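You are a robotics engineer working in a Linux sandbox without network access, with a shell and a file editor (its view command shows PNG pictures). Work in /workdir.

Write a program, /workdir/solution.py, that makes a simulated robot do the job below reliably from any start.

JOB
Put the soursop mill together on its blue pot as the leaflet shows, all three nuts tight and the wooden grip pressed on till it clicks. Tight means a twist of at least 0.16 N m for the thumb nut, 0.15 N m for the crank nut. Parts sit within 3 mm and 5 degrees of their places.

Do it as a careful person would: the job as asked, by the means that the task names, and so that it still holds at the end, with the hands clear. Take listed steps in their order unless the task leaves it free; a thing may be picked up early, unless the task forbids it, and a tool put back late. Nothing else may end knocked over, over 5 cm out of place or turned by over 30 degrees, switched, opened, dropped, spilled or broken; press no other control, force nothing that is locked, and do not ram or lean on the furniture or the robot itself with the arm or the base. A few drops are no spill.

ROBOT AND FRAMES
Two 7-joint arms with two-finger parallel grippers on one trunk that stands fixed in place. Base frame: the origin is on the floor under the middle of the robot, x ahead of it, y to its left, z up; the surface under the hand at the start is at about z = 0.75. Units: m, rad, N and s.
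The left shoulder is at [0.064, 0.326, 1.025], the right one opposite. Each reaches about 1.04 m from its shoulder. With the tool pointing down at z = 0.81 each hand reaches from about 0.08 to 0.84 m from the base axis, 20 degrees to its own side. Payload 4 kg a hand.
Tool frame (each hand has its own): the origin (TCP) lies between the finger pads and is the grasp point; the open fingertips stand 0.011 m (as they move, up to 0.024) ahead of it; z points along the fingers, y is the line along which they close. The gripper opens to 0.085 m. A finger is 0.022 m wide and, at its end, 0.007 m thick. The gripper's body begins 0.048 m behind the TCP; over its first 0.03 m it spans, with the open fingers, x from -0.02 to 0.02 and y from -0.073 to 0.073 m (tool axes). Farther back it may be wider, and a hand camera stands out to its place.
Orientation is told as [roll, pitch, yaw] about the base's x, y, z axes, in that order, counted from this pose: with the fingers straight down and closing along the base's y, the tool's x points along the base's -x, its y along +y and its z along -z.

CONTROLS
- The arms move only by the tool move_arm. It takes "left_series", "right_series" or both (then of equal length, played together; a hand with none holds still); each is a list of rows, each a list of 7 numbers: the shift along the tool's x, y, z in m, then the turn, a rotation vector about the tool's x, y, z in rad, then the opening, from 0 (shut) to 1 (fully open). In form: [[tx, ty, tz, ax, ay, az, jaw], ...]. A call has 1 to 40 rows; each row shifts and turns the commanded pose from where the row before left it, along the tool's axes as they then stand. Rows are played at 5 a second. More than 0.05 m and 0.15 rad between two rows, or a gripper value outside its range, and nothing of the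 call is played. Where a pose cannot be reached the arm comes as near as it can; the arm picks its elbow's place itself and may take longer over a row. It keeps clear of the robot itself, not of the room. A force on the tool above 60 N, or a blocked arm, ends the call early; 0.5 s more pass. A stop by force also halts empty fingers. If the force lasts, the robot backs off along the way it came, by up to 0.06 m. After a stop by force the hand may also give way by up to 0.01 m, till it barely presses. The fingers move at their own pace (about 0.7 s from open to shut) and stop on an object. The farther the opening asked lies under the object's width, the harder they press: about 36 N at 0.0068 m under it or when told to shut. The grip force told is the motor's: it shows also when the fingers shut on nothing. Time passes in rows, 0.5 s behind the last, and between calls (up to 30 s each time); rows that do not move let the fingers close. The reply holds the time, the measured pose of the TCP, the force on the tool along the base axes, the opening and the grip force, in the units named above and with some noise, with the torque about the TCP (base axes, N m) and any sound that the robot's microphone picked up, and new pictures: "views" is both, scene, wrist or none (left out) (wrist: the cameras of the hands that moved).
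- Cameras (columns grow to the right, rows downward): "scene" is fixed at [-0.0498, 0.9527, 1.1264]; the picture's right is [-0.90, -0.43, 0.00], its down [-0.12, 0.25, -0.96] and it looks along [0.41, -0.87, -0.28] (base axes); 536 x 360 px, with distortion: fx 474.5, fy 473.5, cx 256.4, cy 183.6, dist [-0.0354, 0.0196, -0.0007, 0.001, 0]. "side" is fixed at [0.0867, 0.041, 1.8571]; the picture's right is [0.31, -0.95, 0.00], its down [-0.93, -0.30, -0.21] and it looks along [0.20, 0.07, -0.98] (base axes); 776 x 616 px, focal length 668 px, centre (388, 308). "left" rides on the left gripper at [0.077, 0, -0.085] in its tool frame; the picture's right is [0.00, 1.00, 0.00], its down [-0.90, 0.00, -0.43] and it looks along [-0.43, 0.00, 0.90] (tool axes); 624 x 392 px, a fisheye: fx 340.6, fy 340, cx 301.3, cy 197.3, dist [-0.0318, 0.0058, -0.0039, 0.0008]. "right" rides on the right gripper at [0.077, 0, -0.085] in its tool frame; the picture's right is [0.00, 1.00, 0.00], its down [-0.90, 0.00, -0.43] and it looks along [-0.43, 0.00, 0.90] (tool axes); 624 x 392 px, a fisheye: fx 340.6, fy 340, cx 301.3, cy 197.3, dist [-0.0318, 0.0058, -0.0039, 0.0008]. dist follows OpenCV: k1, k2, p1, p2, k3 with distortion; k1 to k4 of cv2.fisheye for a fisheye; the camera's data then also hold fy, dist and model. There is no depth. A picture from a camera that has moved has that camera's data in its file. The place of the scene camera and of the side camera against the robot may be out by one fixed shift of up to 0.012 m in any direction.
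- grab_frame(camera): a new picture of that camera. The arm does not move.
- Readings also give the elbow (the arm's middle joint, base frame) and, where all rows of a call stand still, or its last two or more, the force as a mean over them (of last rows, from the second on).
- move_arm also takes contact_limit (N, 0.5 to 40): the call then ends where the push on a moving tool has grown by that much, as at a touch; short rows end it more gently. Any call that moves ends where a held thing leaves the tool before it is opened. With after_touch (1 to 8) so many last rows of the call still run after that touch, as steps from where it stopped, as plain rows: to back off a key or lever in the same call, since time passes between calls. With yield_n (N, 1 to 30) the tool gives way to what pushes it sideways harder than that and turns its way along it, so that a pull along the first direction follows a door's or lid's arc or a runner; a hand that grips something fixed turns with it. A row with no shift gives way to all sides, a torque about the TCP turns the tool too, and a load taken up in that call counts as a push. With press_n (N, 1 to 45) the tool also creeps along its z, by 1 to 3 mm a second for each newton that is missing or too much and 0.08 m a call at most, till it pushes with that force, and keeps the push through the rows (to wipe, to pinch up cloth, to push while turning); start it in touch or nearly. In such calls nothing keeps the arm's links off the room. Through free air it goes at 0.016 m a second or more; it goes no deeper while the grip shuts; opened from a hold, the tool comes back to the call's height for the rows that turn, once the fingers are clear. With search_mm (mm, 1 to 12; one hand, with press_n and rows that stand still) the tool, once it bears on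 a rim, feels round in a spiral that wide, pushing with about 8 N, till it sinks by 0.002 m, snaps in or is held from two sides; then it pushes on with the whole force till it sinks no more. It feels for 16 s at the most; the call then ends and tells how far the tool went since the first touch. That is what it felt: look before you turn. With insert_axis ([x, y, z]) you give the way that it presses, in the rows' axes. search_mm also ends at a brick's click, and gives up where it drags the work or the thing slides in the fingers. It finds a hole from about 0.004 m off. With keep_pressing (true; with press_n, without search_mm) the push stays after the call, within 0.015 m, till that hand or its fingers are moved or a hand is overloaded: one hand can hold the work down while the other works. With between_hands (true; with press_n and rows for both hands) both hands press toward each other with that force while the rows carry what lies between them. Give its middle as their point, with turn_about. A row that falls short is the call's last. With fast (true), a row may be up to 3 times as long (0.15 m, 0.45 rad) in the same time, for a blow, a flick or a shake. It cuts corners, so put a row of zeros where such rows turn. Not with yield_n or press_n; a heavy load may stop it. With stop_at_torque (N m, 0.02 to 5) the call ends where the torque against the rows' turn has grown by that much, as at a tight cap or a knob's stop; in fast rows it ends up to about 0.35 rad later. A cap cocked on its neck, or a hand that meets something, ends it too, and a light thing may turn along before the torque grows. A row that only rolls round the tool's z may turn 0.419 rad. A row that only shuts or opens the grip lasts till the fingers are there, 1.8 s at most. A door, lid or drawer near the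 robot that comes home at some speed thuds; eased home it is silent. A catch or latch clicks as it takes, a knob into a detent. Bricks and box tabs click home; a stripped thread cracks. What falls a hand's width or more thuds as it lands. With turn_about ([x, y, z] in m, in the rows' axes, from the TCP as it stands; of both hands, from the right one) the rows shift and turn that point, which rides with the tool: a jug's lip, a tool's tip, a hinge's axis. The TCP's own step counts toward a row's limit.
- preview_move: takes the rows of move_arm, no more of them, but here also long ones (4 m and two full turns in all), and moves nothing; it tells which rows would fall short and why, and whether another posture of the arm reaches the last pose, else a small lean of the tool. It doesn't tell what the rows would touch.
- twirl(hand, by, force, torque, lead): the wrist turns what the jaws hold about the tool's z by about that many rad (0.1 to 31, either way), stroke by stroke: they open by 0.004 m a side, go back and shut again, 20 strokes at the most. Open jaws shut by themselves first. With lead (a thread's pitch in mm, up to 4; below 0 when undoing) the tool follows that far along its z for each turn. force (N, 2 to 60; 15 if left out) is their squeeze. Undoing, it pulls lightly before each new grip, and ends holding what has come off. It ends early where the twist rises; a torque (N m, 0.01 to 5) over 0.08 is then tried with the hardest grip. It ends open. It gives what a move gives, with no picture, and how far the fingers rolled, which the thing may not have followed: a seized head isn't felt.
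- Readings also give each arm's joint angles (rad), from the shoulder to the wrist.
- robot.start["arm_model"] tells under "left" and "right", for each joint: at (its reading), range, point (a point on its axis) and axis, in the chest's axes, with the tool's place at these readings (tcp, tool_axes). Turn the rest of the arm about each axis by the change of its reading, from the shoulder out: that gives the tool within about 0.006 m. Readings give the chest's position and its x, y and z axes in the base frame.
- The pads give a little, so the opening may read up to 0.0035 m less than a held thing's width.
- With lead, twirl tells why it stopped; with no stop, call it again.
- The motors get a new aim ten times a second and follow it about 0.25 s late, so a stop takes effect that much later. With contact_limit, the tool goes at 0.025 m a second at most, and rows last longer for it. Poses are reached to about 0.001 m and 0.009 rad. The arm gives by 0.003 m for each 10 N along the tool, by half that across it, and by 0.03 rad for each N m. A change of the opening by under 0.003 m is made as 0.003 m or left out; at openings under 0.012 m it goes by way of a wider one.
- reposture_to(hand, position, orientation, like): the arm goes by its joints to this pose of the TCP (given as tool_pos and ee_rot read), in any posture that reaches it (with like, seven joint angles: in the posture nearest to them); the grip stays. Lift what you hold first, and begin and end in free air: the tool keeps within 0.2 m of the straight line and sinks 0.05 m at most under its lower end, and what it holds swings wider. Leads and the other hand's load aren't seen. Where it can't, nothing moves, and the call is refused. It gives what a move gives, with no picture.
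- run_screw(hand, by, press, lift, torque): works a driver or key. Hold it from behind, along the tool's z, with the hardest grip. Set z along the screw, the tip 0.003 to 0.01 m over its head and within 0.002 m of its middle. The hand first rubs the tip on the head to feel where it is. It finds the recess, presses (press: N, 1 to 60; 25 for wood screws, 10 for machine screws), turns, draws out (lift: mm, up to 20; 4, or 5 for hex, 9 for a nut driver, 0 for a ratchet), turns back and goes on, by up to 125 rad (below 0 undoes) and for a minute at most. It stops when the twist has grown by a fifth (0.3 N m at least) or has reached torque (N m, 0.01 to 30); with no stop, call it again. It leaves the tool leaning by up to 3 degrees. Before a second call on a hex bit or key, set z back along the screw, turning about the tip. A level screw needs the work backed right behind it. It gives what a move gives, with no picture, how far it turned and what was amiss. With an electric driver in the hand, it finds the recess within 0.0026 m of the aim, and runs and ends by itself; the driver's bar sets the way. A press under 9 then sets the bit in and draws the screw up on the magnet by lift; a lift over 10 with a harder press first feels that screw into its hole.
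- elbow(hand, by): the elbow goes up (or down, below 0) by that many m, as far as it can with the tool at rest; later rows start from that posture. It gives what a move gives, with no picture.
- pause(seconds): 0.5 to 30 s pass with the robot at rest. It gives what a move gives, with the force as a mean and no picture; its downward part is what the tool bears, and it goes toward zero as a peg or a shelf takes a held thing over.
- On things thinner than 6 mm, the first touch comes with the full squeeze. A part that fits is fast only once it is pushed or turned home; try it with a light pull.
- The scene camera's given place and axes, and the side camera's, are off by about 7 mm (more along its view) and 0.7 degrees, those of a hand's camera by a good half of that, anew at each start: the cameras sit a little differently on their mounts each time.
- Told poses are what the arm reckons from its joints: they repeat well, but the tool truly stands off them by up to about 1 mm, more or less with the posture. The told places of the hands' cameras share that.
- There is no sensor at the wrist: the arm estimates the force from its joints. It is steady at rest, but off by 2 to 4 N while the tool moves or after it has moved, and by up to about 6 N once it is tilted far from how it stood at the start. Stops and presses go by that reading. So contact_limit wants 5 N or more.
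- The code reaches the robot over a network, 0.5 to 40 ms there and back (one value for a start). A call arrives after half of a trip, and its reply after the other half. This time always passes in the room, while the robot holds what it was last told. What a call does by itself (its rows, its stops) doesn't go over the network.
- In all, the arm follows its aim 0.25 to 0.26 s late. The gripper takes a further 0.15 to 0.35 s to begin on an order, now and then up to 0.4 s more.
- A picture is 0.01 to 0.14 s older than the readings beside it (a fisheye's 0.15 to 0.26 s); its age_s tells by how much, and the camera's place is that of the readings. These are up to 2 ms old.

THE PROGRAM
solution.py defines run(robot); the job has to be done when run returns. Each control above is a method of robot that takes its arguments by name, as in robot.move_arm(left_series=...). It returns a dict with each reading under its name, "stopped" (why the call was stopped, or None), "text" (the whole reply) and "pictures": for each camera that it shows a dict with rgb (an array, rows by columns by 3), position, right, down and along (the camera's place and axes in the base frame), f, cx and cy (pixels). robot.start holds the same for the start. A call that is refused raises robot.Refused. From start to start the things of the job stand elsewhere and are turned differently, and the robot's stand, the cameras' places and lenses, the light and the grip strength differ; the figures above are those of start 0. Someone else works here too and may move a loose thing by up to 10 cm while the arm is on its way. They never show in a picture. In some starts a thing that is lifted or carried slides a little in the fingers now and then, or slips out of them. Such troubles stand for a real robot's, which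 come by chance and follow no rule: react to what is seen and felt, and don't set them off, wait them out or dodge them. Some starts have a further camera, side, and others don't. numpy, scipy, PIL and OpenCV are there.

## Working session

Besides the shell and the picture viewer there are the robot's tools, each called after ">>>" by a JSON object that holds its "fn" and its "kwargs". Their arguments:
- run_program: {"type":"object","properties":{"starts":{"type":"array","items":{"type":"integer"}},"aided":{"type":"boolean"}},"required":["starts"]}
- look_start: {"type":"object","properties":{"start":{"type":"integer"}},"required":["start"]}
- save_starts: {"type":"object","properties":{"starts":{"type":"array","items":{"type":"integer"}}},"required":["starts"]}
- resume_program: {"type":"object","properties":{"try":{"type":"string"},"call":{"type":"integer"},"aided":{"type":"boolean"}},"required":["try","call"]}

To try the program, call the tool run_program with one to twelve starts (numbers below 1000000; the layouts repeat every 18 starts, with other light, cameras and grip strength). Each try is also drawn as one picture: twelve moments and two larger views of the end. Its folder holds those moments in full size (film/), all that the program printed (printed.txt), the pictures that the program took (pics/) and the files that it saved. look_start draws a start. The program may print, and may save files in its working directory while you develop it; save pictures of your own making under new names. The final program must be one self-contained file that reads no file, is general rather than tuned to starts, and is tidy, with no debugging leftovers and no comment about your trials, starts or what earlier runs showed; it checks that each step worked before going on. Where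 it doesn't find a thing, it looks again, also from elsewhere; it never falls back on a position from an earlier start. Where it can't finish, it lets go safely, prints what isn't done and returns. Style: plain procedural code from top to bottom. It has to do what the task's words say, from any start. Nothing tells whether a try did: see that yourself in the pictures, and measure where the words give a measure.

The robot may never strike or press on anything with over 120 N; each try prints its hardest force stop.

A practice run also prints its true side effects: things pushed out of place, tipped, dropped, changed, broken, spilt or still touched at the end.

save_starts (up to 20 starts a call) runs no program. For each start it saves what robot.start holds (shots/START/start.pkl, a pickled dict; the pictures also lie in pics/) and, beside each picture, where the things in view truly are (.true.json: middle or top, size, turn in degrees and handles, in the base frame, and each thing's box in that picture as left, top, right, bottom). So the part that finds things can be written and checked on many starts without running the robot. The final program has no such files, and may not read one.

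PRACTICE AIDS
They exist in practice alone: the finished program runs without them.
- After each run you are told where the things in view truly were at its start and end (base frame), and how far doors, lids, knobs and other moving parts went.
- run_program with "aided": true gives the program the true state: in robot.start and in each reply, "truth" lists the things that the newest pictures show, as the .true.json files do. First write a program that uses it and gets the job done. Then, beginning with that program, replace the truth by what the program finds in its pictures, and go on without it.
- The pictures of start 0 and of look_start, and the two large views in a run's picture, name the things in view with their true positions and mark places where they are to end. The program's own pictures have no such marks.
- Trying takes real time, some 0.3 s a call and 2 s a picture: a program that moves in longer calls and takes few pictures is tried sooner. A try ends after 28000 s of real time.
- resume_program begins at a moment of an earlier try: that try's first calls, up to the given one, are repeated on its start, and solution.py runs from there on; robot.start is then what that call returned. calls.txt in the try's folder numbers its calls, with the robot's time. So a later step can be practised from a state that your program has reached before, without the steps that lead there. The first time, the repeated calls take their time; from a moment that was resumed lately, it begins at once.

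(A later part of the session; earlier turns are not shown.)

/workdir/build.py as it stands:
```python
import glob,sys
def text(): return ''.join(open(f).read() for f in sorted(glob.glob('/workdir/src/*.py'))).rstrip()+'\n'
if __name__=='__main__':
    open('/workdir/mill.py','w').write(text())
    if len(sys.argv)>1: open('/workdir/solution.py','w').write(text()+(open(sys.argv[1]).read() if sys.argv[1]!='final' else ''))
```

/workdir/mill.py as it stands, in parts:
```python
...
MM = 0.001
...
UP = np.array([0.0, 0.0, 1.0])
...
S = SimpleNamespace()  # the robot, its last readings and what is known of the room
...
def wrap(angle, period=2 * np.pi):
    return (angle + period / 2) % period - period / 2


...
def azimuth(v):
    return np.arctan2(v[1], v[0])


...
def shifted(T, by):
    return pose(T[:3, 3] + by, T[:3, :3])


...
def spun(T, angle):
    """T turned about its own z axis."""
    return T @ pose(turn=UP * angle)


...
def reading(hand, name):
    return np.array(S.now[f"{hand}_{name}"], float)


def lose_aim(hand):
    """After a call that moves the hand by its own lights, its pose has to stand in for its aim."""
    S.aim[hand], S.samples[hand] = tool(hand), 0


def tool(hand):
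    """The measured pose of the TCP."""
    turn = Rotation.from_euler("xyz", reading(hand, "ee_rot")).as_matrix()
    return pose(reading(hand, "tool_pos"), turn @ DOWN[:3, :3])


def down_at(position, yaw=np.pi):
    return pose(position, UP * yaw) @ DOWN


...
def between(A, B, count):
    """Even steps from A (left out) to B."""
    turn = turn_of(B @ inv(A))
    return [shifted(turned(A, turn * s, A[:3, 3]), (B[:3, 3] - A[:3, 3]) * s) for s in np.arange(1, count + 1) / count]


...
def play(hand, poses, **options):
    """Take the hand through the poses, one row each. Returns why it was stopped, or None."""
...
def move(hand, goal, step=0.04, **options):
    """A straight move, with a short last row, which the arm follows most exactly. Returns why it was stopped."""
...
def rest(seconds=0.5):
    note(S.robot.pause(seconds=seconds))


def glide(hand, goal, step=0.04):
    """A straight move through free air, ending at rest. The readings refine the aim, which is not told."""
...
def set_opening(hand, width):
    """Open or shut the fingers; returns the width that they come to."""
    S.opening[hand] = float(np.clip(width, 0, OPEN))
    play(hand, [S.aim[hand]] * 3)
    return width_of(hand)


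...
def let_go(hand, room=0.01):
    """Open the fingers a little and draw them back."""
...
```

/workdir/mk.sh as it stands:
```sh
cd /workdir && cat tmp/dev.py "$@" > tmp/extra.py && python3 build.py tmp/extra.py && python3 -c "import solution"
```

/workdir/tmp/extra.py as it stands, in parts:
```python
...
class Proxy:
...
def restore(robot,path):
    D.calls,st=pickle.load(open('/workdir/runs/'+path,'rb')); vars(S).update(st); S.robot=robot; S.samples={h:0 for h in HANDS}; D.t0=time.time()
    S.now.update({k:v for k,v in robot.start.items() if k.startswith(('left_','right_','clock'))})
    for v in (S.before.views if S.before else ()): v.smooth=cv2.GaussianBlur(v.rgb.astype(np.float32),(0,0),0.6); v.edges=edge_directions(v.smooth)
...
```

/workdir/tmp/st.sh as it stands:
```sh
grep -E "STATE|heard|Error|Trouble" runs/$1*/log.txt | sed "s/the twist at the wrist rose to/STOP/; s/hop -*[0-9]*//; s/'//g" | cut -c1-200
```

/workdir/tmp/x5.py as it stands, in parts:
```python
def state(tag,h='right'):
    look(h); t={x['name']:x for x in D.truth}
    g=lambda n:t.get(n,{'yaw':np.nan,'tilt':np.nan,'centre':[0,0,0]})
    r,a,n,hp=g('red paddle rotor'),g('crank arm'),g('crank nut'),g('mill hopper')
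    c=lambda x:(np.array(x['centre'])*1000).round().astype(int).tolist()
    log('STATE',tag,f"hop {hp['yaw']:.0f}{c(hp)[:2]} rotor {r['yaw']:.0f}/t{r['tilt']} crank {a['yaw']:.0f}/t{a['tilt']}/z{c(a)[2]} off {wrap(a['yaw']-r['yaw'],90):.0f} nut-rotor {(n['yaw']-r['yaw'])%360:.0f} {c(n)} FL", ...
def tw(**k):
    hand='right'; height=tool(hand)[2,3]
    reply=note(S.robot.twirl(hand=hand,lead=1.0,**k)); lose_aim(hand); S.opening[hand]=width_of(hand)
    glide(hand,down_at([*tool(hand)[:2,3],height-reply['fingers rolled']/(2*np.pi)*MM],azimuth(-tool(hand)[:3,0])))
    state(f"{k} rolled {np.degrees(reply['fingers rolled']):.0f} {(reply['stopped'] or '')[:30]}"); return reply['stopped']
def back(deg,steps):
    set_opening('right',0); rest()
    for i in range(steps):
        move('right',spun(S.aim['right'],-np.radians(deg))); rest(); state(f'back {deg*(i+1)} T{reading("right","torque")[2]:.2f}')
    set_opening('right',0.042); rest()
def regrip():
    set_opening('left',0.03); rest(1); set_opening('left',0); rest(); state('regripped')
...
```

```bash
cd /workdir && cat src/f_arm.py
```

```text
# ---------------------------------------------------------------- arms

DOWN = pose(turn=(0, np.pi, 0))
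OPEN = 0.085
WRIST = 0.3094
CAMERA_SLANT = 0.4448
CAMERA = pose([0.0769, 0, -0.0844], (0, -CAMERA_SLANT, 0)) @ pose(turn=UP * np.pi / 2)


def note(reply):
    S.now.update(reply)
    S.clicked |= any(sound in str(reply.get("heard")) for sound in ("snap", "click"))
    return reply


def reading(hand, name):
    return np.array(S.now[f"{hand}_{name}"], float)


def lose_aim(hand):
    """After a call that moves the hand by its own lights, its pose has to stand in for its aim."""
    S.aim[hand], S.samples[hand] = tool(hand), 0


def tool(hand):
    """The measured pose of the TCP."""
    turn = Rotation.from_euler("xyz", reading(hand, "ee_rot")).as_matrix()
    return pose(reading(hand, "tool_pos"), turn @ DOWN[:3, :3])


def down_at(position, yaw=np.pi):
    return pose(position, UP * yaw) @ DOWN


HOME = {"left": down_at([0.36, 0.5, 1.15]), "right": down_at([0.36, -0.36, 1.15])}
EASY = np.array([0.2, 0.0, 1.2])  # a part is easy to stand up when its top points here


def other(hand):
    return HANDS[hand == "left"]


def width_of(hand):
    return float(reading(hand, "grip_width"))


def reach_of_tips(width):
    """How far the fingertips stand ahead of the TCP at this opening."""
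    return np.sqrt(0.05715 ** 2 - (width / 2 - 0.0049) ** 2) - 0.0321


def forward(hand, joints):
    """The tool's pose, and a point and the direction of each joint's axis."""
    model = S.arms[hand]
    R, t = np.eye(3), np.zeros(3)
    points, axes = [], []
    for axis, point, change in zip(model["axis"], model["point"], joints - model["at"]):
        points.append(R @ point + t)
        axes.append(R @ axis)
        R = R @ cv2.Rodrigues(axis * change)[0]
        t = points[-1] - R @ point
    chest = np.array(S.now["chest position"])
    return pose(R @ model["tcp"] + t + chest, R @ model["tool_axes"].T), np.array(points) + chest, np.array(axes)


def solve_joints(hand, goal, joints, free=np.ones(7)):
    """The joint angles that reach the goal with the least change, or None."""
    for _ in range(20):
        T, points, axes = forward(hand, joints)
        error = np.r_[goal[:3, 3] - T[:3, 3], 0.3 * turn_of(goal @ inv(T))]
        if np.abs(error).max() < 2e-4:
            return joints
        J = np.c_[np.cross(axes, T[:3, 3] - points), 0.3 * axes].T * free
        step = J.T @ np.linalg.solve(J @ J.T + 2e-5 * np.eye(6), error)
        joints = joints + step * min(1.0, 0.6 / np.abs(step).max())
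    return None


def links(points):
    """Points along the arm, given those of its joints."""
    return np.vstack([np.linspace(points[1], points[3], 8), np.linspace(points[3], points[5], 6), points[6]])


def allowed(hand, joints, margin=0.08):
    """Within the joints' ranges, with the elbow high, and the links off the wall, the trunk and the resting arm."""
    low, high = S.arms[hand]["range"].T
    if joints is None or (joints < low + margin).any() or (joints > high - margin).any():
        return False
    points = forward(hand, joints)[1]
    return (points[3:, 1].min() > S.wall + 0.075 and points[3:6, 2].min() > TABLE + 0.15 and points[5, 0] > 0.15
            and np.linalg.norm(links(points)[:, None] - S.resting[other(hand)], axis=2).min() > 0.09 + margin)


def shoulder(hand):
    return S.arms[hand]["point"][1] + S.now["chest position"]


def in_reach(hand, T):
    return 0.25 < np.linalg.norm(apply(T, -UP * WRIST) - shoulder(hand)) < 0.7325


def posture(hand, goal):
    """(strain, joints) of an easy elbow-up posture for the goal, or None."""
    if not in_reach(hand, goal):
        return None
    wrist = apply(goal, -UP * WRIST) - shoulder(hand)
    best = None
    for swivel in (0.0, 0.5, -0.5, 1.0, -1.0):
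        if best and best[0] < abs(swivel) + 0.3:
            break
        seed = np.array([azimuth(wrist) * S.arms[hand]["axis"][0, 2], 0.6, swivel, 1.4, 0.0, 1.1, 0.0])
        seed[6] = -turn_of(inv(forward(hand, seed)[0]) @ goal)[2]
        found = solve_joints(hand, goal, seed, np.array([1, 1, 0, 1, 1, 1, 1]))
        if found is None:
            continue
        for joints in (wrap(found), wrap(found * [1, 1, 1, 1, 1, -1, 1] + [0, 0, 0, 0, np.pi, 0, np.pi])):
            strain = (abs(swivel) + 0.5 * abs(joints[4]) + 4 * max(0, 0.35 - abs(joints[5]))
                      + 2 * max(0, abs(joints[6]) - 2.4) + 2 * max(0, 0.45 - joints[3]))
            if allowed(hand, joints) and (best is None or strain < best[0]):
                best = (strain, joints)
    return best


def between(A, B, count):
    """Even steps from A (left out) to B."""
    turn = turn_of(B @ inv(A))
    return [shifted(turned(A, turn * s, A[:3, 3]), (B[:3, 3] - A[:3, 3]) * s) for s in np.arange(1, count + 1) / count]


def step_count(A, B, shift=0.04, turn=0.13):
    return int(max(1, np.ceil(gap(A, B) / shift), np.ceil(np.linalg.norm(turn_of(inv(A) @ B)) / turn)))


def follow(hand, joints, goal):
    """The joints at the end of a straight move to the goal, or None if the arm cannot keep to it."""
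    start = forward(hand, joints)[0]
    for T in between(start, goal, step_count(start, goal, 0.06, 0.3)):
        joints = solve_joints(hand, T, joints)
        if not allowed(hand, joints, 0.04):
            return None
    return joints


# ---------------------------------------------------------------- keeping clear

def hand_boxes(width):
    """Boxes (low corner, high corner) around the half of the hand with y > 0, in the tool's frame."""
    y, tip = width / 2 / MM, reach_of_tips(width) / MM
    return MM * np.array([
        [[-11, y, tip - 38], [11, y + 7.5, tip]],
        [[-11, y, tip - 38], [11, y + 14, tip - 10]],
        [[-19, y, tip - 55], [19, y + 28, tip - 32]],
        [[-20, y * 0.8, -70], [20, max(y + 33, 54), tip - 52]],
        [[-20, 0, -100], [20, 64 + y / 4.5, -48]],
        [[-44, 0, -320], [44, 44, -70]],
        [[55, 0, -125], [100, 20, -66]],
        [[0, 0, -180], [95, 50, -120]]])


def hand_points(width, count=2):
    """A lattice of points in each of the hand's boxes, on both of its sides."""
    shares = np.indices([count] * 3).reshape(3, -1).T / (count - 1)
    low, high = hand_boxes(width).transpose(1, 0, 2)[:, :, None]
    half = low + shares * (high - low)
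    return np.stack([half, half * [1, -1, 1]], 1)


def floor_under(points, margin=0.002):
    """The height of the table, or of a board that is taken as wider by the margin, under each point."""
    height = np.full(len(points), TABLE)
    for name in BOARDS:
        if name in S.places:
            height[(np.abs(apply(inv(S.places[name]), points)[:, :2]) < np.add([0.154, 0.134], margin)).all(1)] = BOARD
    return height


def obstacles(*left_out):
    """Points on all the things whose places are known."""
    clouds = [apply(T, PARTS[name].cloud) for name, T in S.places.items() if name not in left_out + BOARDS]
    return np.vstack(clouds + [np.zeros((1, 3))])


def distance_to_hand(T, width, points):
    local = apply(inv(T), points)
    local = local[(np.abs(local[:, :2]) < 0.15).all(1) & (local[:, 2] < 0.08)]
    local[:, 1] = np.abs(local[:, 1])
    boxes = hand_boxes(width)
    outside = np.maximum(np.maximum(boxes[:, None, 0] - local, local - boxes[:, None, 1]), 0)
    return np.sqrt((outside ** 2).sum(2).min(initial=0.05 ** 2))


def clearance(T, width, points):
    """The least distance from the hand at T to the points, the wall and the table."""
    outer = apply(T, hand_points(width).reshape(-1, 3))
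    return min(distance_to_hand(T, width, points), outer[:, 1].min() - S.wall, (outer[:, 2] - floor_under(outer)).min())


def way_is_clear(hand, poses, margin=0.012):
    """Whether the hand, with what it holds, keeps off everything at each of the poses."""
    points = np.r_[obstacles(), apply(tool(other(hand)), hand_points(width_of(other(hand)), 5).reshape(-1, 3))]
    for T in poses:
        if clearance(T, width_of(hand), points) < margin:
            return False
        if S.held[hand]:
            load = apply(T @ S.held[hand].pose, PARTS[S.held[hand].name].cloud)
            near = points[(np.abs(points - load.mean(0)) < np.ptp(load, axis=0) + 0.03).all(1)]
            if load[:, 2].min() < BOARD + margin or len(near) and cKDTree(near).query(load[::3])[0].min() < margin:
                return False
    return True


# ---------------------------------------------------------------- moving

def check_load(hand):
    """Make sure that what the hand has taken is still between its fingers."""
    load = S.held[hand]
    if load and (width_of(hand) < max(0.5 * load.width, 0.001) or "left the tool" in (S.now["stopped"] or "")):
        S.held[hand] = None
        raise Trouble(f"the {load.name} slipped out of the fingers")


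def play(hand, poses, **options):
    """Take the hand through the poses, one row each. Returns why it was stopped, or None."""
    for first in range(0, len(poses), 40):
        rows = []
        for T in poses[first:first + 40]:
            step = inv(S.aim[hand]) @ T
            rows.append([*map(float, step[:3, 3]), *map(float, turn_of(step)), float(S.opening[hand] / OPEN)])
            S.aim[hand] = T
        reply = note(S.robot.move_arm(**{hand + "_series": rows}, views="none", **options))
        if reply["stopped"] or "press_n" in options or "yield_n" in options:
            lose_aim(hand)
        check_load(hand)
        if reply["stopped"]:
            return reply["stopped"]
    return None


def move(hand, goal, step=0.04, **options):
    """A straight move, with a short last row, which the arm follows most exactly. Returns why it was stopped."""
    start = S.aim[hand]
    count, fine = step_count(start, goal, step), step_count(start, goal, 0.004, 0.04)
    poses = between(start, goal, count)
    if fine > 2 * count:
        poses.insert(-1, between(start, goal, fine)[-2])
    return play(hand, poses, **options)


def rest(seconds=0.5):
    note(S.robot.pause(seconds=seconds))


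def glide(hand, goal, step=0.04):
    """A straight move through free air, ending at rest. The readings refine the aim, which is not told."""
    stopped = move(hand, goal, step)
    if stopped:
        raise Trouble(f"the {hand} hand met something: {stopped}")
    rest()
    S.samples[hand] = min(S.samples[hand] + 1, 4)
    S.aim[hand] = between(goal, tool(hand), S.samples[hand])[0]
    if gap(goal, tool(hand)) > 0.005:
        S.aim[hand] = tool(hand)
        raise Trouble(f"the {hand} hand fell short of {goal[:3, 3].round(3)}")


def set_opening(hand, width):
    """Open or shut the fingers; returns the width that they come to."""
    S.opening[hand] = float(np.clip(width, 0, OPEN))
    play(hand, [S.aim[hand]] * 3)
    return width_of(hand)


def prepare(hand, width):
    """Set the opening of the empty hand, after rising as far as the fingers need for that."""
    here, points = tool(hand), obstacles()
    rise = next((up for up in (0, 0.02, 0.04, 0.07) if clearance(shifted(here, UP * up), width, points) > 0.012), 0.1)
    if rise:
        glide(hand, shifted(S.aim[hand], UP * rise))
    set_opening(hand, width)


def swing(hand, goal, first, last, splits=2):
    """Go to the goal by the joints, from the first posture to the last; in halves where the arm refuses the whole."""
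    angles = Rotation.from_matrix(goal[:3, :3] @ DOWN[:3, :3]).as_euler("xyz")
    try:
        reply = note(S.robot.reposture_to(hand=hand, position=goal[:3, 3].tolist(), orientation=angles.tolist(),
                                          like=last.tolist()))
    except S.robot.Refused:
        middle = (first + last) / 2
        return (splits > 0 and swing(hand, forward(hand, middle)[0], first, middle, splits - 1)
                and swing(hand, goal, middle, last, splits - 1))
    lose_aim(hand)
    check_load(hand)
    if reply["stopped"]:
        raise Trouble(f"the {hand} arm met something: {reply['stopped']}")
    return True


def joint_way(first, last):
    return np.linspace(first, last, int(np.abs(last - first).max() / 0.06) + 3)[1:-1]


def travel(hand, goal):
    """Go to the goal in an easy posture, rising on the way as far as is needed; False if there is no clear way."""
    start, here = tool(hand), reading(hand, "joint angles")
    last = posture(hand, goal)
    if last is None:
        return False
    straight = follow(hand, here, goal) if step_count(start, goal) < 15 or gap(start, goal) < 0.1 else None
    if (straight is not None and np.abs(straight - last[1]).max() < 0.5
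            and way_is_clear(hand, between(start, goal, 2 * step_count(start, goal))[:-1])):
        glide(hand, goal)
        return True
    for height in min(start[2, 3], goal[2, 3]) + np.array([0, 0.03, 0.06, 0.1, 0.14, 0.19, 0.25]):
        raised, over = (shifted(T, UP * max(0, height - T[2, 3])) for T in (start, goal))
        first, second = follow(hand, here, raised), follow(hand, last[1], over)
        if gap(start, raised) < MM:
            first = here
        if first is None or second is None:
            continue
        if not way_is_clear(hand, [forward(hand, joints)[0] for joints in joint_way(first, second)] + between(goal, over, 4)):
            continue
        if gap(start, raised) > MM:
            glide(hand, raised)
        if swing(hand, over, first, second):
            glide(hand, goal) if gap(goal, over) > MM else rest()
            return True
        start, here = tool(hand), reading(hand, "joint angles")
    return False


def detour(hand, goal):
    """Swing to some posture, found by trial, from which the way to the goal is clear; False if there is none."""
    here, last = reading(hand, "joint angles"), posture(hand, goal)
    for spread in np.linspace(0.05, 0.6, 400 if last else 0):
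        via = here + (last[1] - here) * S.chance.uniform(0, 1, 7) + S.chance.normal(0, spread, 7)
        way = np.r_[joint_way(here, via), joint_way(via, last[1])]
        if (all(allowed(hand, joints, 0.02) for joints in [via, *way[len(way) // 4::3]])
                and way_is_clear(hand, (forward(hand, joints)[0] for joints in way[:-3]), 0.008)
                and swing(hand, forward(hand, via)[0], here, via)):
            return True
        here = reading(hand, "joint angles")
    return False


def go(hand, goal):
    """Travel to the goal, by a detour or by way of the hand's resting place if need be."""
    if not (travel(hand, goal) or detour(hand, goal) and travel(hand, goal)
            or (travel(hand, HOME[hand]) or detour(hand, HOME[hand])) and travel(hand, goal)):
        raise Trouble(f"no clear way for the {hand} hand to {goal[:3, 3].round(3)}")


def park(hand):
    if gap(tool(hand), HOME[hand]) > 0.02:
        go(hand, HOME[hand])


def begin(robot):
    S.robot, S.now = robot, dict(robot.start)
    S.arms = {hand: {key: np.array(value, float) for key, value in robot.start["arm_model"][hand].items()}
              for hand in HANDS}
    S.aim = {hand: tool(hand) for hand in HANDS}
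    S.samples = {hand: 0 for hand in HANDS}
    S.opening = {hand: OPEN for hand in HANDS}
    S.held = {hand: None for hand in HANDS}
    S.mount = {hand: np.eye(4) for hand in HANDS}
    S.places, S.mounted, S.fast, S.wrong, S.wall = {}, [], [], [], -0.49
    S.before, S.troubled, S.clicked = None, False, False
    S.searches, S.chance = dict.fromkeys(SEATS, 0), np.random.default_rng(0)
    S.resting = {hand: np.zeros((1, 3)) for hand in HANDS}
    S.resting = {hand: links(forward(hand, posture(hand, HOME[hand])[1])[1]) for hand in HANDS}
```

```bash
cd /workdir && cat > tmp/x6.py <<'E'
START=int(os.getcwd().split('start')[-1]) if 'start' in os.getcwd() else 0
def stroke(deg,press=None,torque=None):
    h='right'; z=tool(h)[2,3]; set_opening(h,0); start=S.aim[h]; y0=azimuth(-tool(h)[:3,0])
    poses=[start]*(5 if press else 0)+[spun(start,a) for a in np.linspace(0,np.radians(deg),int(abs(deg)/5)+2)[1:]]+[spun(start,np.radians(deg))]*2
    opts={k:v for k,v in (('press_n',press),('stop_at_torque',torque)) if v}
    why=play(h,poses,**opts); F=reading(h,'wrist_force'); y1=azimuth(-tool(h)[:3,0]); did=-np.degrees(wrap(y1-y0))
    set_opening(h,0.042); rest(); lose_aim(h)
    glide(h,down_at([*start[:2,3],z-did/360*MM],y1+np.radians(60)*round(did/60)))
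    state(f'stroke {deg} press {press} tq {torque} did {did:.0f} F{F} {(why or "")[:40]}'); return why
def run(robot):
    if START==57:
        restore(Proxy(robot),'020_start57/cp_near.pkl')
        set_opening('left',0); rest(); state('shut')
        for i in range(6):
            if stroke(60,20,0.2): break
        stroke(30,20,0.28)
        regrip(); stroke(30,None,0.28); stroke(30,None,0.28)
        back(4,3)
        let_go('left',0.016); state('freed')
    else:
        restore(Proxy(robot),'020_start49/cp_near.pkl')
        tw(by=15,torque=0.1); tw(by=1.0,torque=0.28,force=40)
        regrip(); tw(by=1.0,torque=0.28,force=40)
        regrip()
        back(3,4)
        regrip(); stroke(20,None,0.2); stroke(20,None,0.28)
        let_go('left',0.016); state('freed')
E
sh mk.sh tmp/x5.py tmp/x6.py
```

```text
(no output)
```

>>> {"fn": "resume_program", "kwargs": {"try": "020_start57", "call": 559, "aided": true}}

```text
start 57: the program crashed; ended at 1104 s after 9 calls; force stops 0; side effects: mill crank is still touched; picture: runs/027_start57/film.png
truly, at the start (base frame, m): enamel catch pot middle [0.501, 0.085, 0.785], turned -171.0 degrees; mill hopper middle [0.542, 0.379, 0.799], turned -93.0 degrees; sieve disc middle [0.345, 0.332, 0.768], turned -159.0 degrees; red paddle rotor middle [0.617, -0.138, 0.809], turned 171.0 degrees; coil spring middle [0.435, -0.294, 0.769], turned 66.0 degrees; brass bush middle [0.393, -0.119, 0.755], turned -49.0 degrees; bridge bar middle [0.376, -0.291, 0.771], turned -84.0 degrees; crank arm middle [0.641, -0.334, 0.773], turned -119.0 degrees; thumb nut middle [0.427, 0.468, 0.766], turned 4.0 degrees; thumb nut middle [0.375, 0.482, 0.766], turned 59.0 degrees; crank nut middle [0.313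, -0.253, 0.762], turned -96.0 degrees; wooden crank grip middle [0.415, -0.255, 0.771], turned 115.0 degrees; soursop mill parts board middle [0.482, 0.381, 0.754], turned -93.0 degrees; soursop mill parts board middle [0.486, -0.28, 0.764], turned -84.0 degrees; soursop mill leaflet middle [0.797, 0.12, 0.883], turned -86.0 degrees
truly, at the end (base frame, m): enamel catch pot middle [0.502, 0.084, 0.785], turned -171.0 degrees; mill hopper middle [0.502, 0.085, 0.841], turned -106.0 degrees; sieve disc middle [0.503, 0.085, 0.814], turned -154.0 degrees; red paddle rotor middle [0.503, 0.086, 0.861], turned 83.0 degrees; coil spring middle [0.503, 0.086, 0.845], turned 100.0 degrees; brass bush middle [0.503, 0.085, 0.861], turned -58.0 degrees; bridge bar middle [0.503, 0.085, 0.869], turned 74.0 degrees; crank arm middle [0.508, 0.114, 0.905], turned 80.0 degrees; thumb nut middle [0.427, 0.468, 0.766], turned 4.0 degrees; thumb nut middle [0.375, 0.482, 0.766], turned 59.0 degrees; crank nut middle [0.503, 0.086, 0.911], turned 74.0 degrees; wooden crank grip middle [0.417, -0.254, 0.771], turned 59.0 degrees; soursop mill parts board middle [0.482, 0.381, 0.754], turned -93.0 degrees; soursop mill leaflet middle [0.797, 0.12, 0.883], turned -86.0 degrees; soursop mill parts board middle [0.486, -0.28, 0.764], turned -84.0 degrees
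Traceback (most recent call last):
  File "solution.py", line 1910, in run
    if stroke(60,20,0.2): break
       ~~~~~~^^^^^^^^^^^
  File "solution.py", line 1903, in stroke
    glide(h,down_at([*start[:2,3],z-did/360*MM],y1+np.radians(60)*round(did/60)))
    ~~~~~^^^^^^^^^^^^^^^^^^^^^^^^^^^^^^^^^^^^^^^^^^^^^^^^^^^^^^^^^^^^^^^^^^^^^^^^
  File "solution.py", line 665, in glide
    raise Trouble(f"the {hand} hand fell short of {goal[:3, 3].round(3)}")
<run_path>.Trouble: the right hand fell short of [0.5  0.09 0.93]
```

>>> {"fn": "resume_program", "kwargs": {"try": "020_start49", "call": 510, "aided": true}}

```text
start 49: the program ran to its end; ended at 1138 s after 62 calls; force stops 0; side effects: none; picture: runs/028_start49/film.png
truly, at the start (base frame, m): enamel catch pot middle [0.405, 0.134, 0.785], turned -16.0 degrees; mill hopper middle [0.53, 0.505, 0.799], turned 175.0 degrees; sieve disc middle [0.353, 0.37, 0.768], turned -87.0 degrees; red paddle rotor middle [0.489, -0.227, 0.809], turned 5.0 degrees; coil spring middle [0.465, -0.356, 0.761], turned 50.0 degrees; brass bush middle [0.532, -0.101, 0.763], turned -175.0 degrees; bridge bar middle [0.321, -0.191, 0.771], turned -87.0 degrees; crank arm middle [0.572, -0.046, 0.773], turned 63.0 degrees; thumb nut middle [0.298, 0.456, 0.766], turned 77.0 degrees; thumb nut middle [0.376, 0.53, 0.766], turned -162.0 degrees; crank nut middle [0.557, -0.147, 0.767], turned -178.0 degrees; wooden crank grip middle [0.371, -0.177, 0.771], turned -66.0 degrees; soursop mill parts board middle [0.431, -0.185, 0.764], turned -87.0 degrees; soursop mill leaflet middle [0.72, 0.091, 0.883], turned -90.0 degrees; soursop mill parts board middle [0.445, 0.435, 0.754], turned -87.0 degrees
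truly, at the end (base frame, m): enamel catch pot middle [0.406, 0.133, 0.785], turned -16.0 degrees; mill hopper middle [0.405, 0.133, 0.841], turned -104.0 degrees; sieve disc middle [0.404, 0.132, 0.814], turned -81.0 degrees; red paddle rotor middle [0.405, 0.134, 0.861], turned 72.0 degrees; coil spring middle [0.405, 0.134, 0.845], turned 36.0 degrees; brass bush middle [0.405, 0.135, 0.861], turned 176.0 degrees; bridge bar middle [0.405, 0.134, 0.869], turned 76.0 degrees; crank arm middle [0.41, 0.164, 0.904], turned 79.0 degrees; thumb nut middle [0.298, 0.456, 0.766], turned 77.0 degrees; thumb nut middle [0.376, 0.53, 0.766], turned -162.0 degrees; crank nut middle [0.405, 0.136, 0.911], turned 176.0 degrees; wooden crank grip middle [0.376, -0.174, 0.771], turned 12.0 degrees; soursop mill parts board middle [0.445, 0.435, 0.754], turned -87.0 degrees; soursop mill leaflet middle [0.72, 0.091, 0.883], turned -90.0 degrees; soursop mill parts board middle [0.431, -0.185, 0.764], turned -87.0 degrees
```

```bash
cd /workdir; for r in 027 028; do echo == $r; sh tmp/st.sh $r | sed 's/STATE //; s/\[[0-9]*, [0-9]*\] rotor/rotor/' | cut -c1-200; done
```

```text
== 027
[562 1090s] shut rotor 86/t1 crank 81/t0/z905 off -5 nut-rotor 59 [504, 86, 912] FL [-2.1 -0.9  0.1]
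== 028
[514 1058s] {by: 15, torque: 0.1} rolled 195 STOP rotor 80/t4 crank 80/t4/z904 off 0 nut-rotor 108 [406, 137, 911] FL [-0.4 -1.5  5.8]
[518 1072s] {by: 1.0, torque: 0.28, force: 40} rolled 11 STOP rotor 79/t4 crank 79/t4/z904 off 0 nut-rotor 105 [405, 137, 911] FL [-1.4 -2.2  5.1]
[523 1078s] regripped rotor 79/t3 crank 79/t3/z904 off 0 nut-rotor 105 [405, 137, 911] FL [-1.4 -2.9  0.2]
[527 1093s] {by: 1.0, torque: 0.28, force: 40} rolled 17 STOP rotor 72/t3 crank 79/t3/z904 off 7 nut-rotor 104 [405, 136, 911] FL [-0.2 -3.8  0.1]
[532 1099s] regripped rotor 72/t3 crank 79/t3/z904 off 7 nut-rotor 104 [405, 136, 911] FL [-0.3 -3.7  0.2]
[537 1104s] back 3 T-0.07 rotor 73/t3 crank 79/t3/z904 off 6 nut-rotor 106 [405, 136, 911] FL [-0.3 -3.9  0. ]
[540 1105s] back 6 T-0.18 rotor 73/t3 crank 79/t3/z904 off 6 nut-rotor 109 [405, 136, 911] FL [-0.3 -3.6  0.1]
[543 1107s] back 9 T-0.02 rotor 74/t3 crank 79/t3/z904 off 5 nut-rotor 112 [405, 136, 911] FL [-0.6 -3.7  0.1]
[546 1109s] back 12 T-0.10 rotor 74/t3 crank 79/t3/z904 off 5 nut-rotor 114 [405, 136, 911] FL [-0.6 -3.9  0.2]
[553 1117s] regripped rotor 75/t3 crank 79/t3/z904 off 4 nut-rotor 114 [405, 136, 911] FL [-0.4 -3.8  0.1]
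[560 1125s] stroke 20 press None tq 0.2 did 13 F[-1.3 -0.7  2.3] stopped in row 5 (right hand): the torqu rotor 72/t3 crank 79/t3/z904 off 7 nut-rotor 106 [405, 136, 911] FL [-1.3 -3.
[567 1133s] stroke 20 press None tq 0.28 did 20 F[-3.3 -0.4  4.2]  rotor 72/t3 crank 79/t3/z904 off 7 nut-rotor 104 [405, 136, 911] FL [-1.  -2.8 -0.1]
[572 1138s] freed rotor 72/t3 crank 79/t3/z904 off 7 nut-rotor 104 [405, 136, 911] FL [-1.  -3.9  0. ]
```

```bash
cd /workdir && cat runs/027_start57/trace.txt; cat runs/027_start57/log.txt | cut -c1-400; sed -n 1,200p runs/028_start49/trace.txt | grep -A14 "^554"
```

```text
560 1088.8 move_arm left 3 [516.  158.2 905.4] [ -0.17 -64.92 -99.18] F[-2.3 -0.8  0.2] T[0.18 0.02 0.32] w19.9  
561 1089.9 pause right 0 [500.5  86.6 931.3] [-0.11  0.   98.09] F[ 1.1 -0.4 -0.7] T[0.19 0.34 0.07] w44.5  
563 1091.5 move_arm right 3 [501.9  86.3 932.1] [-0.29  0.   97.98] F[2.5 1.3 0.6] T[-0.08 -0.07  0.07] w29.6  
564 1097.6 move_arm right 20 [503.6  87.5 928. ] [ 0.17 -0.92 38.1 ] F[ 0.2 -1.2 20.4] T[-0.16 -0.07  0.11] w28.5  
565 1099.5 move_arm right 3 [503.5  87.3 928.2] [ 0.17 -0.92 38.1 ] F[-0.3  0.8  1. ] T[-0.08  0.05  0.13] w42.5  
566 1100.6 pause right 0 [503.5  87.3 928.1] [ 0.17 -0.92 38.1 ] F[-0.7  0.9  1.1] T[-0.09 -0.01  0.11] w42.5  
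567 1103.1 move_arm right 10 [497.8  86.2 916.2] [ 0.46  0.29 97.98] F[-0.1  1.7 -0.7] T[-0.06  0.05 -0.05] w42.5  
568 1104.1 pause right 0 [497.7  86.3 916.2] [ 0.46  0.29 97.92] F[-0.1  1.8 -0.7] T[-0.05  0.05 -0.04] w42.5  
[562 1090s] STATE shut hop -106[502, 85] rotor 86/t1 crank 81/t0/z905 off -5 nut-rotor 59 [504, 86, 912] FL [-2.1 -0.9  0.1]
554 1118.8 move_arm right 3 [405.3 136.2 931.9] [  0.    -0.11 101.18] F[-1.2  1.   1.3] T[-0.08 -0.35 -0.07] w29.9  
555 1120.3 move_arm right 7 [405.  136.6 931.9] [-0.11  0.   88.12] F[-1.3 -0.7  2.3] T[ 0.02 -0.12  0.04] w29.9  stopped in row 5 (right hand): the torqu
556 1121.8 move_arm right 3 [405.  136.6 931.9] [-0.11  0.   88.12] F[-1.1 -0.1  2. ] T[ 0.02 -0.14  0.05] w42.0  
557 1122.8 pause right 0 [405.  136.6 931.9] [-0.11  0.   88.12] F[-1.2 -0.1  2.1] T[ 0.02 -0.15  0.05] w42.0  
558 1123.5 move_arm right 1 [404.9 136.6 931.9] [-0.11  0.   88.12] F[-1.1  0.   2.1] T[ 0.   -0.14  0.03] w42.0  
559 1124.6 pause right 0 [404.9 136.6 931.9] [-0.11  0.   88.12] F[-1.3 -0.1  1.9] T[ 0.03 -0.17  0.05] w42.0  
561 1126.2 move_arm right 3 [405.  136.6 932. ] [-0.11  0.   88.12] F[-0.9  0.1  2.5] T[ 0.01 -0.1   0.06] w29.9  
562 1129.3 move_arm right 7 [404.8 136.3 932. ] [ 0.    0.11 68.58] F[-3.3 -0.4  4.2] T[ 0.12 -0.22  0.18] w28.4  
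563 1130.6 move_arm right 3 [405.7 136.6 932.1] [ 0.    0.23 68.01] F[-2.9  0.2  3.5] T[ 0.11 -0.44 -0.07] w42.0  
564 1131.6 pause right 0 [405.7 136.6 932.2] [ 0.    0.11 68.12] F[-2.9  0.2  3.7] T[ 0.13 -0.45 -0.03] w42.0  
565 1132.3 move_arm right 1 [404.7 136.4 931.1] [ 0.    0.11 68.58] F[-1.2  0.3  3.9] T[ 0.01 -0.18 -0.13] w42.0  
566 1133.4 pause right 0 [404.7 136.2 931. ] [ 0.    0.11 68.58] F[-1.2  0.3  3.9] T[ 0.02 -0.18 -0.12] w42.0  
568 1135.0 move_arm left 3 [418.8 206.7 907.5] [   0.4   -65.03 -100.9 ] F[-0.8 -2.9 -0.1] T[0.38 0.02 0.26] w36.0  
569 1136.1 move_arm left 3 [420.4 215.9 911.4] [   0.4   -65.03 -100.9 ] F[-0.8 -4.3  0. ] T[0.44 0.08 0.03] w36.0  
570 1137.4 move_arm left 4 [426.7 251.8 928.7] [   0.4   -65.03 -100.9 ] F[-0.8 -3.8 -0.2] T[0.35 0.04 0.08] w36.0  
```

```bash
cd /workdir && python3 - <<'E'
s=open('tmp/x6.py').read()
a=s.index('def stroke'); b=s.index('def run')
s=s[:a]+'''def stroke(deg,press=0,torque=None):
    h='right'; z=tool(h)[2,3]; set_opening(h,0); start=S.aim[h]; y0=azimuth(-tool(h)[:3,0]); low=shifted(start,-UP*press*0.0003)
    if press: play(h,between(start,low,3)+[low])
    poses=[spun(low,a) for a in np.linspace(0,np.radians(deg),int(abs(deg)/5)+2)[1:]]+[spun(low,np.radians(deg))]*2
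    opts={k:v for k,v in (('stop_at_torque',torque),) if v}
    why=play(h,poses,**opts); F=reading(h,'wrist_force'); y1=azimuth(-tool(h)[:3,0]); did=-np.degrees(wrap(y1-y0))
    if press and not why: move(h,shifted(S.aim[h],UP*press*0.0003))
    set_opening(h,0.042); rest(); lose_aim(h)
    glide(h,down_at([*start[:2,3],z-did/360*MM],y1+np.radians(60)*round(did/60)))
    state(f'stroke {deg} press {press} tq {torque} did {did:.0f} F{F} {(why or "")[:20]}'); return why
'''+s[b:]
open('tmp/x6.py','w').write(s)
E
sh mk.sh tmp/x5.py tmp/x6.py
```

```text
(no output)
```

>>> {"fn": "resume_program", "kwargs": {"try": "020_start57", "call": 559, "aided": true}}

```text
start 57: the program crashed; ended at 1134 s after 35 calls; force stops 0; side effects: mill crank is still touched; mill knob is still touched; picture: runs/029_start57/film.png
truly, at the start (base frame, m): enamel catch pot middle [0.501, 0.085, 0.785], turned -171.0 degrees; mill hopper middle [0.542, 0.379, 0.799], turned -93.0 degrees; sieve disc middle [0.345, 0.332, 0.768], turned -159.0 degrees; red paddle rotor middle [0.617, -0.138, 0.809], turned 171.0 degrees; coil spring middle [0.435, -0.294, 0.769], turned 66.0 degrees; brass bush middle [0.393, -0.119, 0.755], turned -49.0 degrees; bridge bar middle [0.376, -0.291, 0.771], turned -84.0 degrees; crank arm middle [0.641, -0.334, 0.773], turned -119.0 degrees; thumb nut middle [0.427, 0.468, 0.766], turned 4.0 degrees; thumb nut middle [0.375, 0.482, 0.766], turned 59.0 degrees; crank nut middle [0.313, -0.253, 0.762], turned -96.0 degrees; wooden crank grip middle [0.415, -0.255, 0.771], turned 115.0 degrees; soursop mill parts board middle [0.482, 0.381, 0.754], turned -93.0 degrees; soursop mill parts board middle [0.486, -0.28, 0.764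], turned -84.0 degrees; soursop mill leaflet middle [0.797, 0.12, 0.883], turned -86.0 degrees
truly, at the end (base frame, m): enamel catch pot middle [0.502, 0.084, 0.785], turned -171.0 degrees; mill hopper middle [0.502, 0.085, 0.841], turned -106.0 degrees; sieve disc middle [0.502, 0.085, 0.814], turned -155.0 degrees; red paddle rotor middle [0.502, 0.086, 0.861], turned 80.0 degrees; coil spring middle [0.502, 0.086, 0.845], turned 97.0 degrees; brass bush middle [0.502, 0.085, 0.861], turned -61.0 degrees; bridge bar middle [0.502, 0.085, 0.869], turned 74.0 degrees; crank arm middle [0.507, 0.115, 0.903], turned 80.0 degrees; thumb nut middle [0.427, 0.468, 0.766], turned 4.0 degrees; thumb nut middle [0.375, 0.482, 0.766], turned 59.0 degrees; crank nut middle [0.502, 0.088, 0.911], turned 11.0 degrees; wooden crank grip middle [0.417, -0.254, 0.771], turned 59.0 degrees; soursop mill parts board middle [0.482, 0.381, 0.754], turned -93.0 degrees; soursop mill leaflet middle [0.797, 0.12, 0.883], turned -86.0 degrees; soursop mill parts board middle [0.486, -0.28, 0.764], turned -84.0 degrees
Traceback (most recent call last):
  File "solution.py", line 1914, in run
    regrip(); stroke(30,None,0.28); stroke(30,None,0.28)
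              ~~~~~~^^^^^^^^^^^^^^
  File "solution.py", line 1898, in stroke
    h='right'; z=tool(h)[2,3]; set_opening(h,0); start=S.aim[h]; y0=azimuth(-tool(h)[:3,0]); low=shifted(start,-UP*press*0.0003)
                                                                                                               ~~~^~~~~~
TypeError: unsupported operand type(s) for *: 'float' and 'NoneType'
```

```bash
cd /workdir; for r in 029; do echo == $r; sh tmp/st.sh $r | sed 's/STATE //; s/\[[0-9]*, [0-9]*\] rotor/rotor/' | cut -c1-200; done
```

```text
== 029
[562 1090s] shut rotor 86/t1 crank 81/t0/z905 off -5 nut-rotor 59 [504, 86, 912] FL [-2.3 -0.7  0.3]
[571 1103s] stroke 60 press 20 tq 0.2 did 60 F[1.6 0.5 8.7]  rotor 78/t1 crank 80/t0/z905 off 2 nut-rotor 1 [504, 86, 912] FL [-1.7 -1.4  0.6]
[579 1116s] stroke 60 press 20 tq 0.2 did 40 F[ 0.5 -0.4  1.6] stopped in row 10 (r rotor 79/t0 crank 80/t0/z905 off 1 nut-rotor 320 [503, 85, 911] FL [-1.6 -1.3  0.2]
[588 1126s] stroke 30 press 20 tq 0.28 did 30 F[ 1.3  1.  10.2]  rotor 79/t1 crank 80/t0/z905 off 1 nut-rotor 292 [502, 86, 911] FL [-1.6 -1.2 -0.4]
[593 1132s] regripped rotor 80/t2 crank 80/t4/z903 off 0 nut-rotor 291 [502, 88, 911] FL [-1.5 -1.  -0.2]
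```

```bash
cd /workdir && python3 - <<'E'
s=open('tmp/x6.py').read()
b=s.index('def run')
s=s[:b]+'''def run(robot):
    restore(Proxy(robot),'020_start57/cp_near.pkl')
    set_opening('left',0); rest(); state('shut')
    for i in range(5): stroke(60,30)
    stroke(30,30)
    regrip(); tw(by=1.0,torque=0.15,force=40); tw(by=1.0,torque=0.28,force=40)
    regrip(); tw(by=1.0,torque=0.28,force=40)
    let_go('left',0.016); state('freed')
'''
open('tmp/x6.py','w').write(s)
E
sh mk.sh tmp/x5.py tmp/x6.py
```

```text
(no output)
```

>>> {"fn": "resume_program", "kwargs": {"try": "020_start57", "call": 559, "aided": true}}

```text
start 57: the program ran to its end; ended at 1239 s after 84 calls; force stops 0; side effects: none; picture: runs/030_start57/film.png
truly, at the start (base frame, m): enamel catch pot middle [0.501, 0.085, 0.785], turned -171.0 degrees; mill hopper middle [0.542, 0.379, 0.799], turned -93.0 degrees; sieve disc middle [0.345, 0.332, 0.768], turned -159.0 degrees; red paddle rotor middle [0.617, -0.138, 0.809], turned 171.0 degrees; coil spring middle [0.435, -0.294, 0.769], turned 66.0 degrees; brass bush middle [0.393, -0.119, 0.755], turned -49.0 degrees; bridge bar middle [0.376, -0.291, 0.771], turned -84.0 degrees; crank arm middle [0.641, -0.334, 0.773], turned -119.0 degrees; thumb nut middle [0.427, 0.468, 0.766], turned 4.0 degrees; thumb nut middle [0.375, 0.482, 0.766], turned 59.0 degrees; crank nut middle [0.313, -0.253, 0.762], turned -96.0 degrees; wooden crank grip middle [0.415, -0.255, 0.771], turned 115.0 degrees; soursop mill parts board middle [0.482, 0.381, 0.754], turned -93.0 degrees; soursop mill parts board middle [0.486, -0.28, 0.764], turned -84.0 degrees; soursop mill leaflet middle [0.797, 0.12, 0.883], turned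 -86.0 degrees
truly, at the end (base frame, m): enamel catch pot middle [0.502, 0.084, 0.785], turned -171.0 degrees; mill hopper middle [0.501, 0.084, 0.841], turned -106.0 degrees; sieve disc middle [0.501, 0.084, 0.814], turned -153.0 degrees; red paddle rotor middle [0.502, 0.085, 0.861], turned 71.0 degrees; coil spring middle [0.502, 0.085, 0.845], turned 91.0 degrees; brass bush middle [0.502, 0.086, 0.861], turned -63.0 degrees; bridge bar middle [0.502, 0.085, 0.869], turned 74.0 degrees; crank arm middle [0.507, 0.114, 0.904], turned 80.0 degrees; thumb nut middle [0.427, 0.468, 0.766], turned 4.0 degrees; thumb nut middle [0.375, 0.482, 0.766], turned 59.0 degrees; crank nut middle [0.502, 0.087, 0.911], turned 55.0 degrees; wooden crank grip middle [0.417, -0.254, 0.771], turned 59.0 degrees; soursop mill parts board middle [0.482, 0.381, 0.754], turned -93.0 degrees; soursop mill leaflet middle [0.797, 0.12, 0.883], turned -86.0 degrees; soursop mill parts board middle [0.486, -0.28, 0.764], turned -84.0 degrees
```

```bash
cd /workdir; for r in 030; do echo == $r; sh tmp/st.sh $r | sed 's/STATE //; s/\[[0-9]*, [0-9]*\] rotor/rotor/' | cut -c1-200; done
```

```text
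== 030
[562 1090s] shut rotor 74/t1 crank 80/t1/z905 off 6 nut-rotor 60 [503, 85, 912] FL [-2.  -1.   0.6]
[571 1104s] stroke 60 press 30 tq None did 60 F[ 1.  -0.9 12.9]  rotor 74/t1 crank 80/t1/z905 off 6 nut-rotor 359 [503, 85, 912] FL [-1.7 -1.   0.4]
[580 1117s] stroke 60 press 30 tq None did 60 F[ 1.2 -0.9 13.7]  rotor 74/t1 crank 80/t1/z905 off 6 nut-rotor 298 [503, 85, 911] FL [-1.8 -1.6  0.3]
[589 1131s] stroke 60 press 30 tq None did 60 F[ 2.   0.1 12.3]  rotor 74/t1 crank 80/t1/z904 off 6 nut-rotor 239 [503, 85, 911] FL [-2.2 -1.7  0.1]
[598 1144s] stroke 60 press 30 tq None did 60 F[ 0.8 -0.6 12.1]  rotor 75/t1 crank 80/t1/z905 off 5 nut-rotor 180 [503, 85, 911] FL [-2.  -1.5 -0.3]
[607 1158s] stroke 60 press 30 tq None did 59 F[ 1.5 -0.5  8.5]  rotor 74/t1 crank 79/t1/z905 off 5 nut-rotor 148 [502, 85, 911] FL [-3.4 -0.7  0.4]
[616 1168s] stroke 30 press 30 tq None did 29 F[1.4 0.4 9.6]  rotor 74/t1 crank 79/t1/z905 off 5 nut-rotor 144 [502, 86, 911] FL [-3.  -0.7 -0.2]
[621 1174s] regripped rotor 74/t2 crank 79/t2/z904 off 5 nut-rotor 144 [502, 86, 911] FL [-2.9 -0.7 -0.2]
[625 1189s] {by: 1.0, torque: 0.15, force: 40} rolled 57  rotor 72/t2 crank 79/t2/z904 off 7 nut-rotor 92 [503, 86, 911] FL [-2.7 -1.1  0.1]
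[629 1205s] {by: 1.0, torque: 0.28, force: 40} rolled 57  rotor 72/t2 crank 80/t2/z904 off 8 nut-rotor 349 [503, 86, 911] FL [-2.  -1.5  0.9]
[634 1211s] regripped rotor 71/t2 crank 80/t2/z904 off 9 nut-rotor 350 [503, 87, 911] FL [-1.6 -1.2  0.9]
[638 1234s] {by: 1.0, torque: 0.28, force: 40} rolled 11 STOP rotor 71/t2 crank 80/t2/z904 off 9 nut-rotor 344 [503, 87, 911] FL [-1.6 -1.6  1.3]
[643 1239s] freed rotor 71/t2 crank 80/t2/z904 off 9 nut-rotor 344 [502, 87, 911] FL [-1.3 -1.3  0.3]
```

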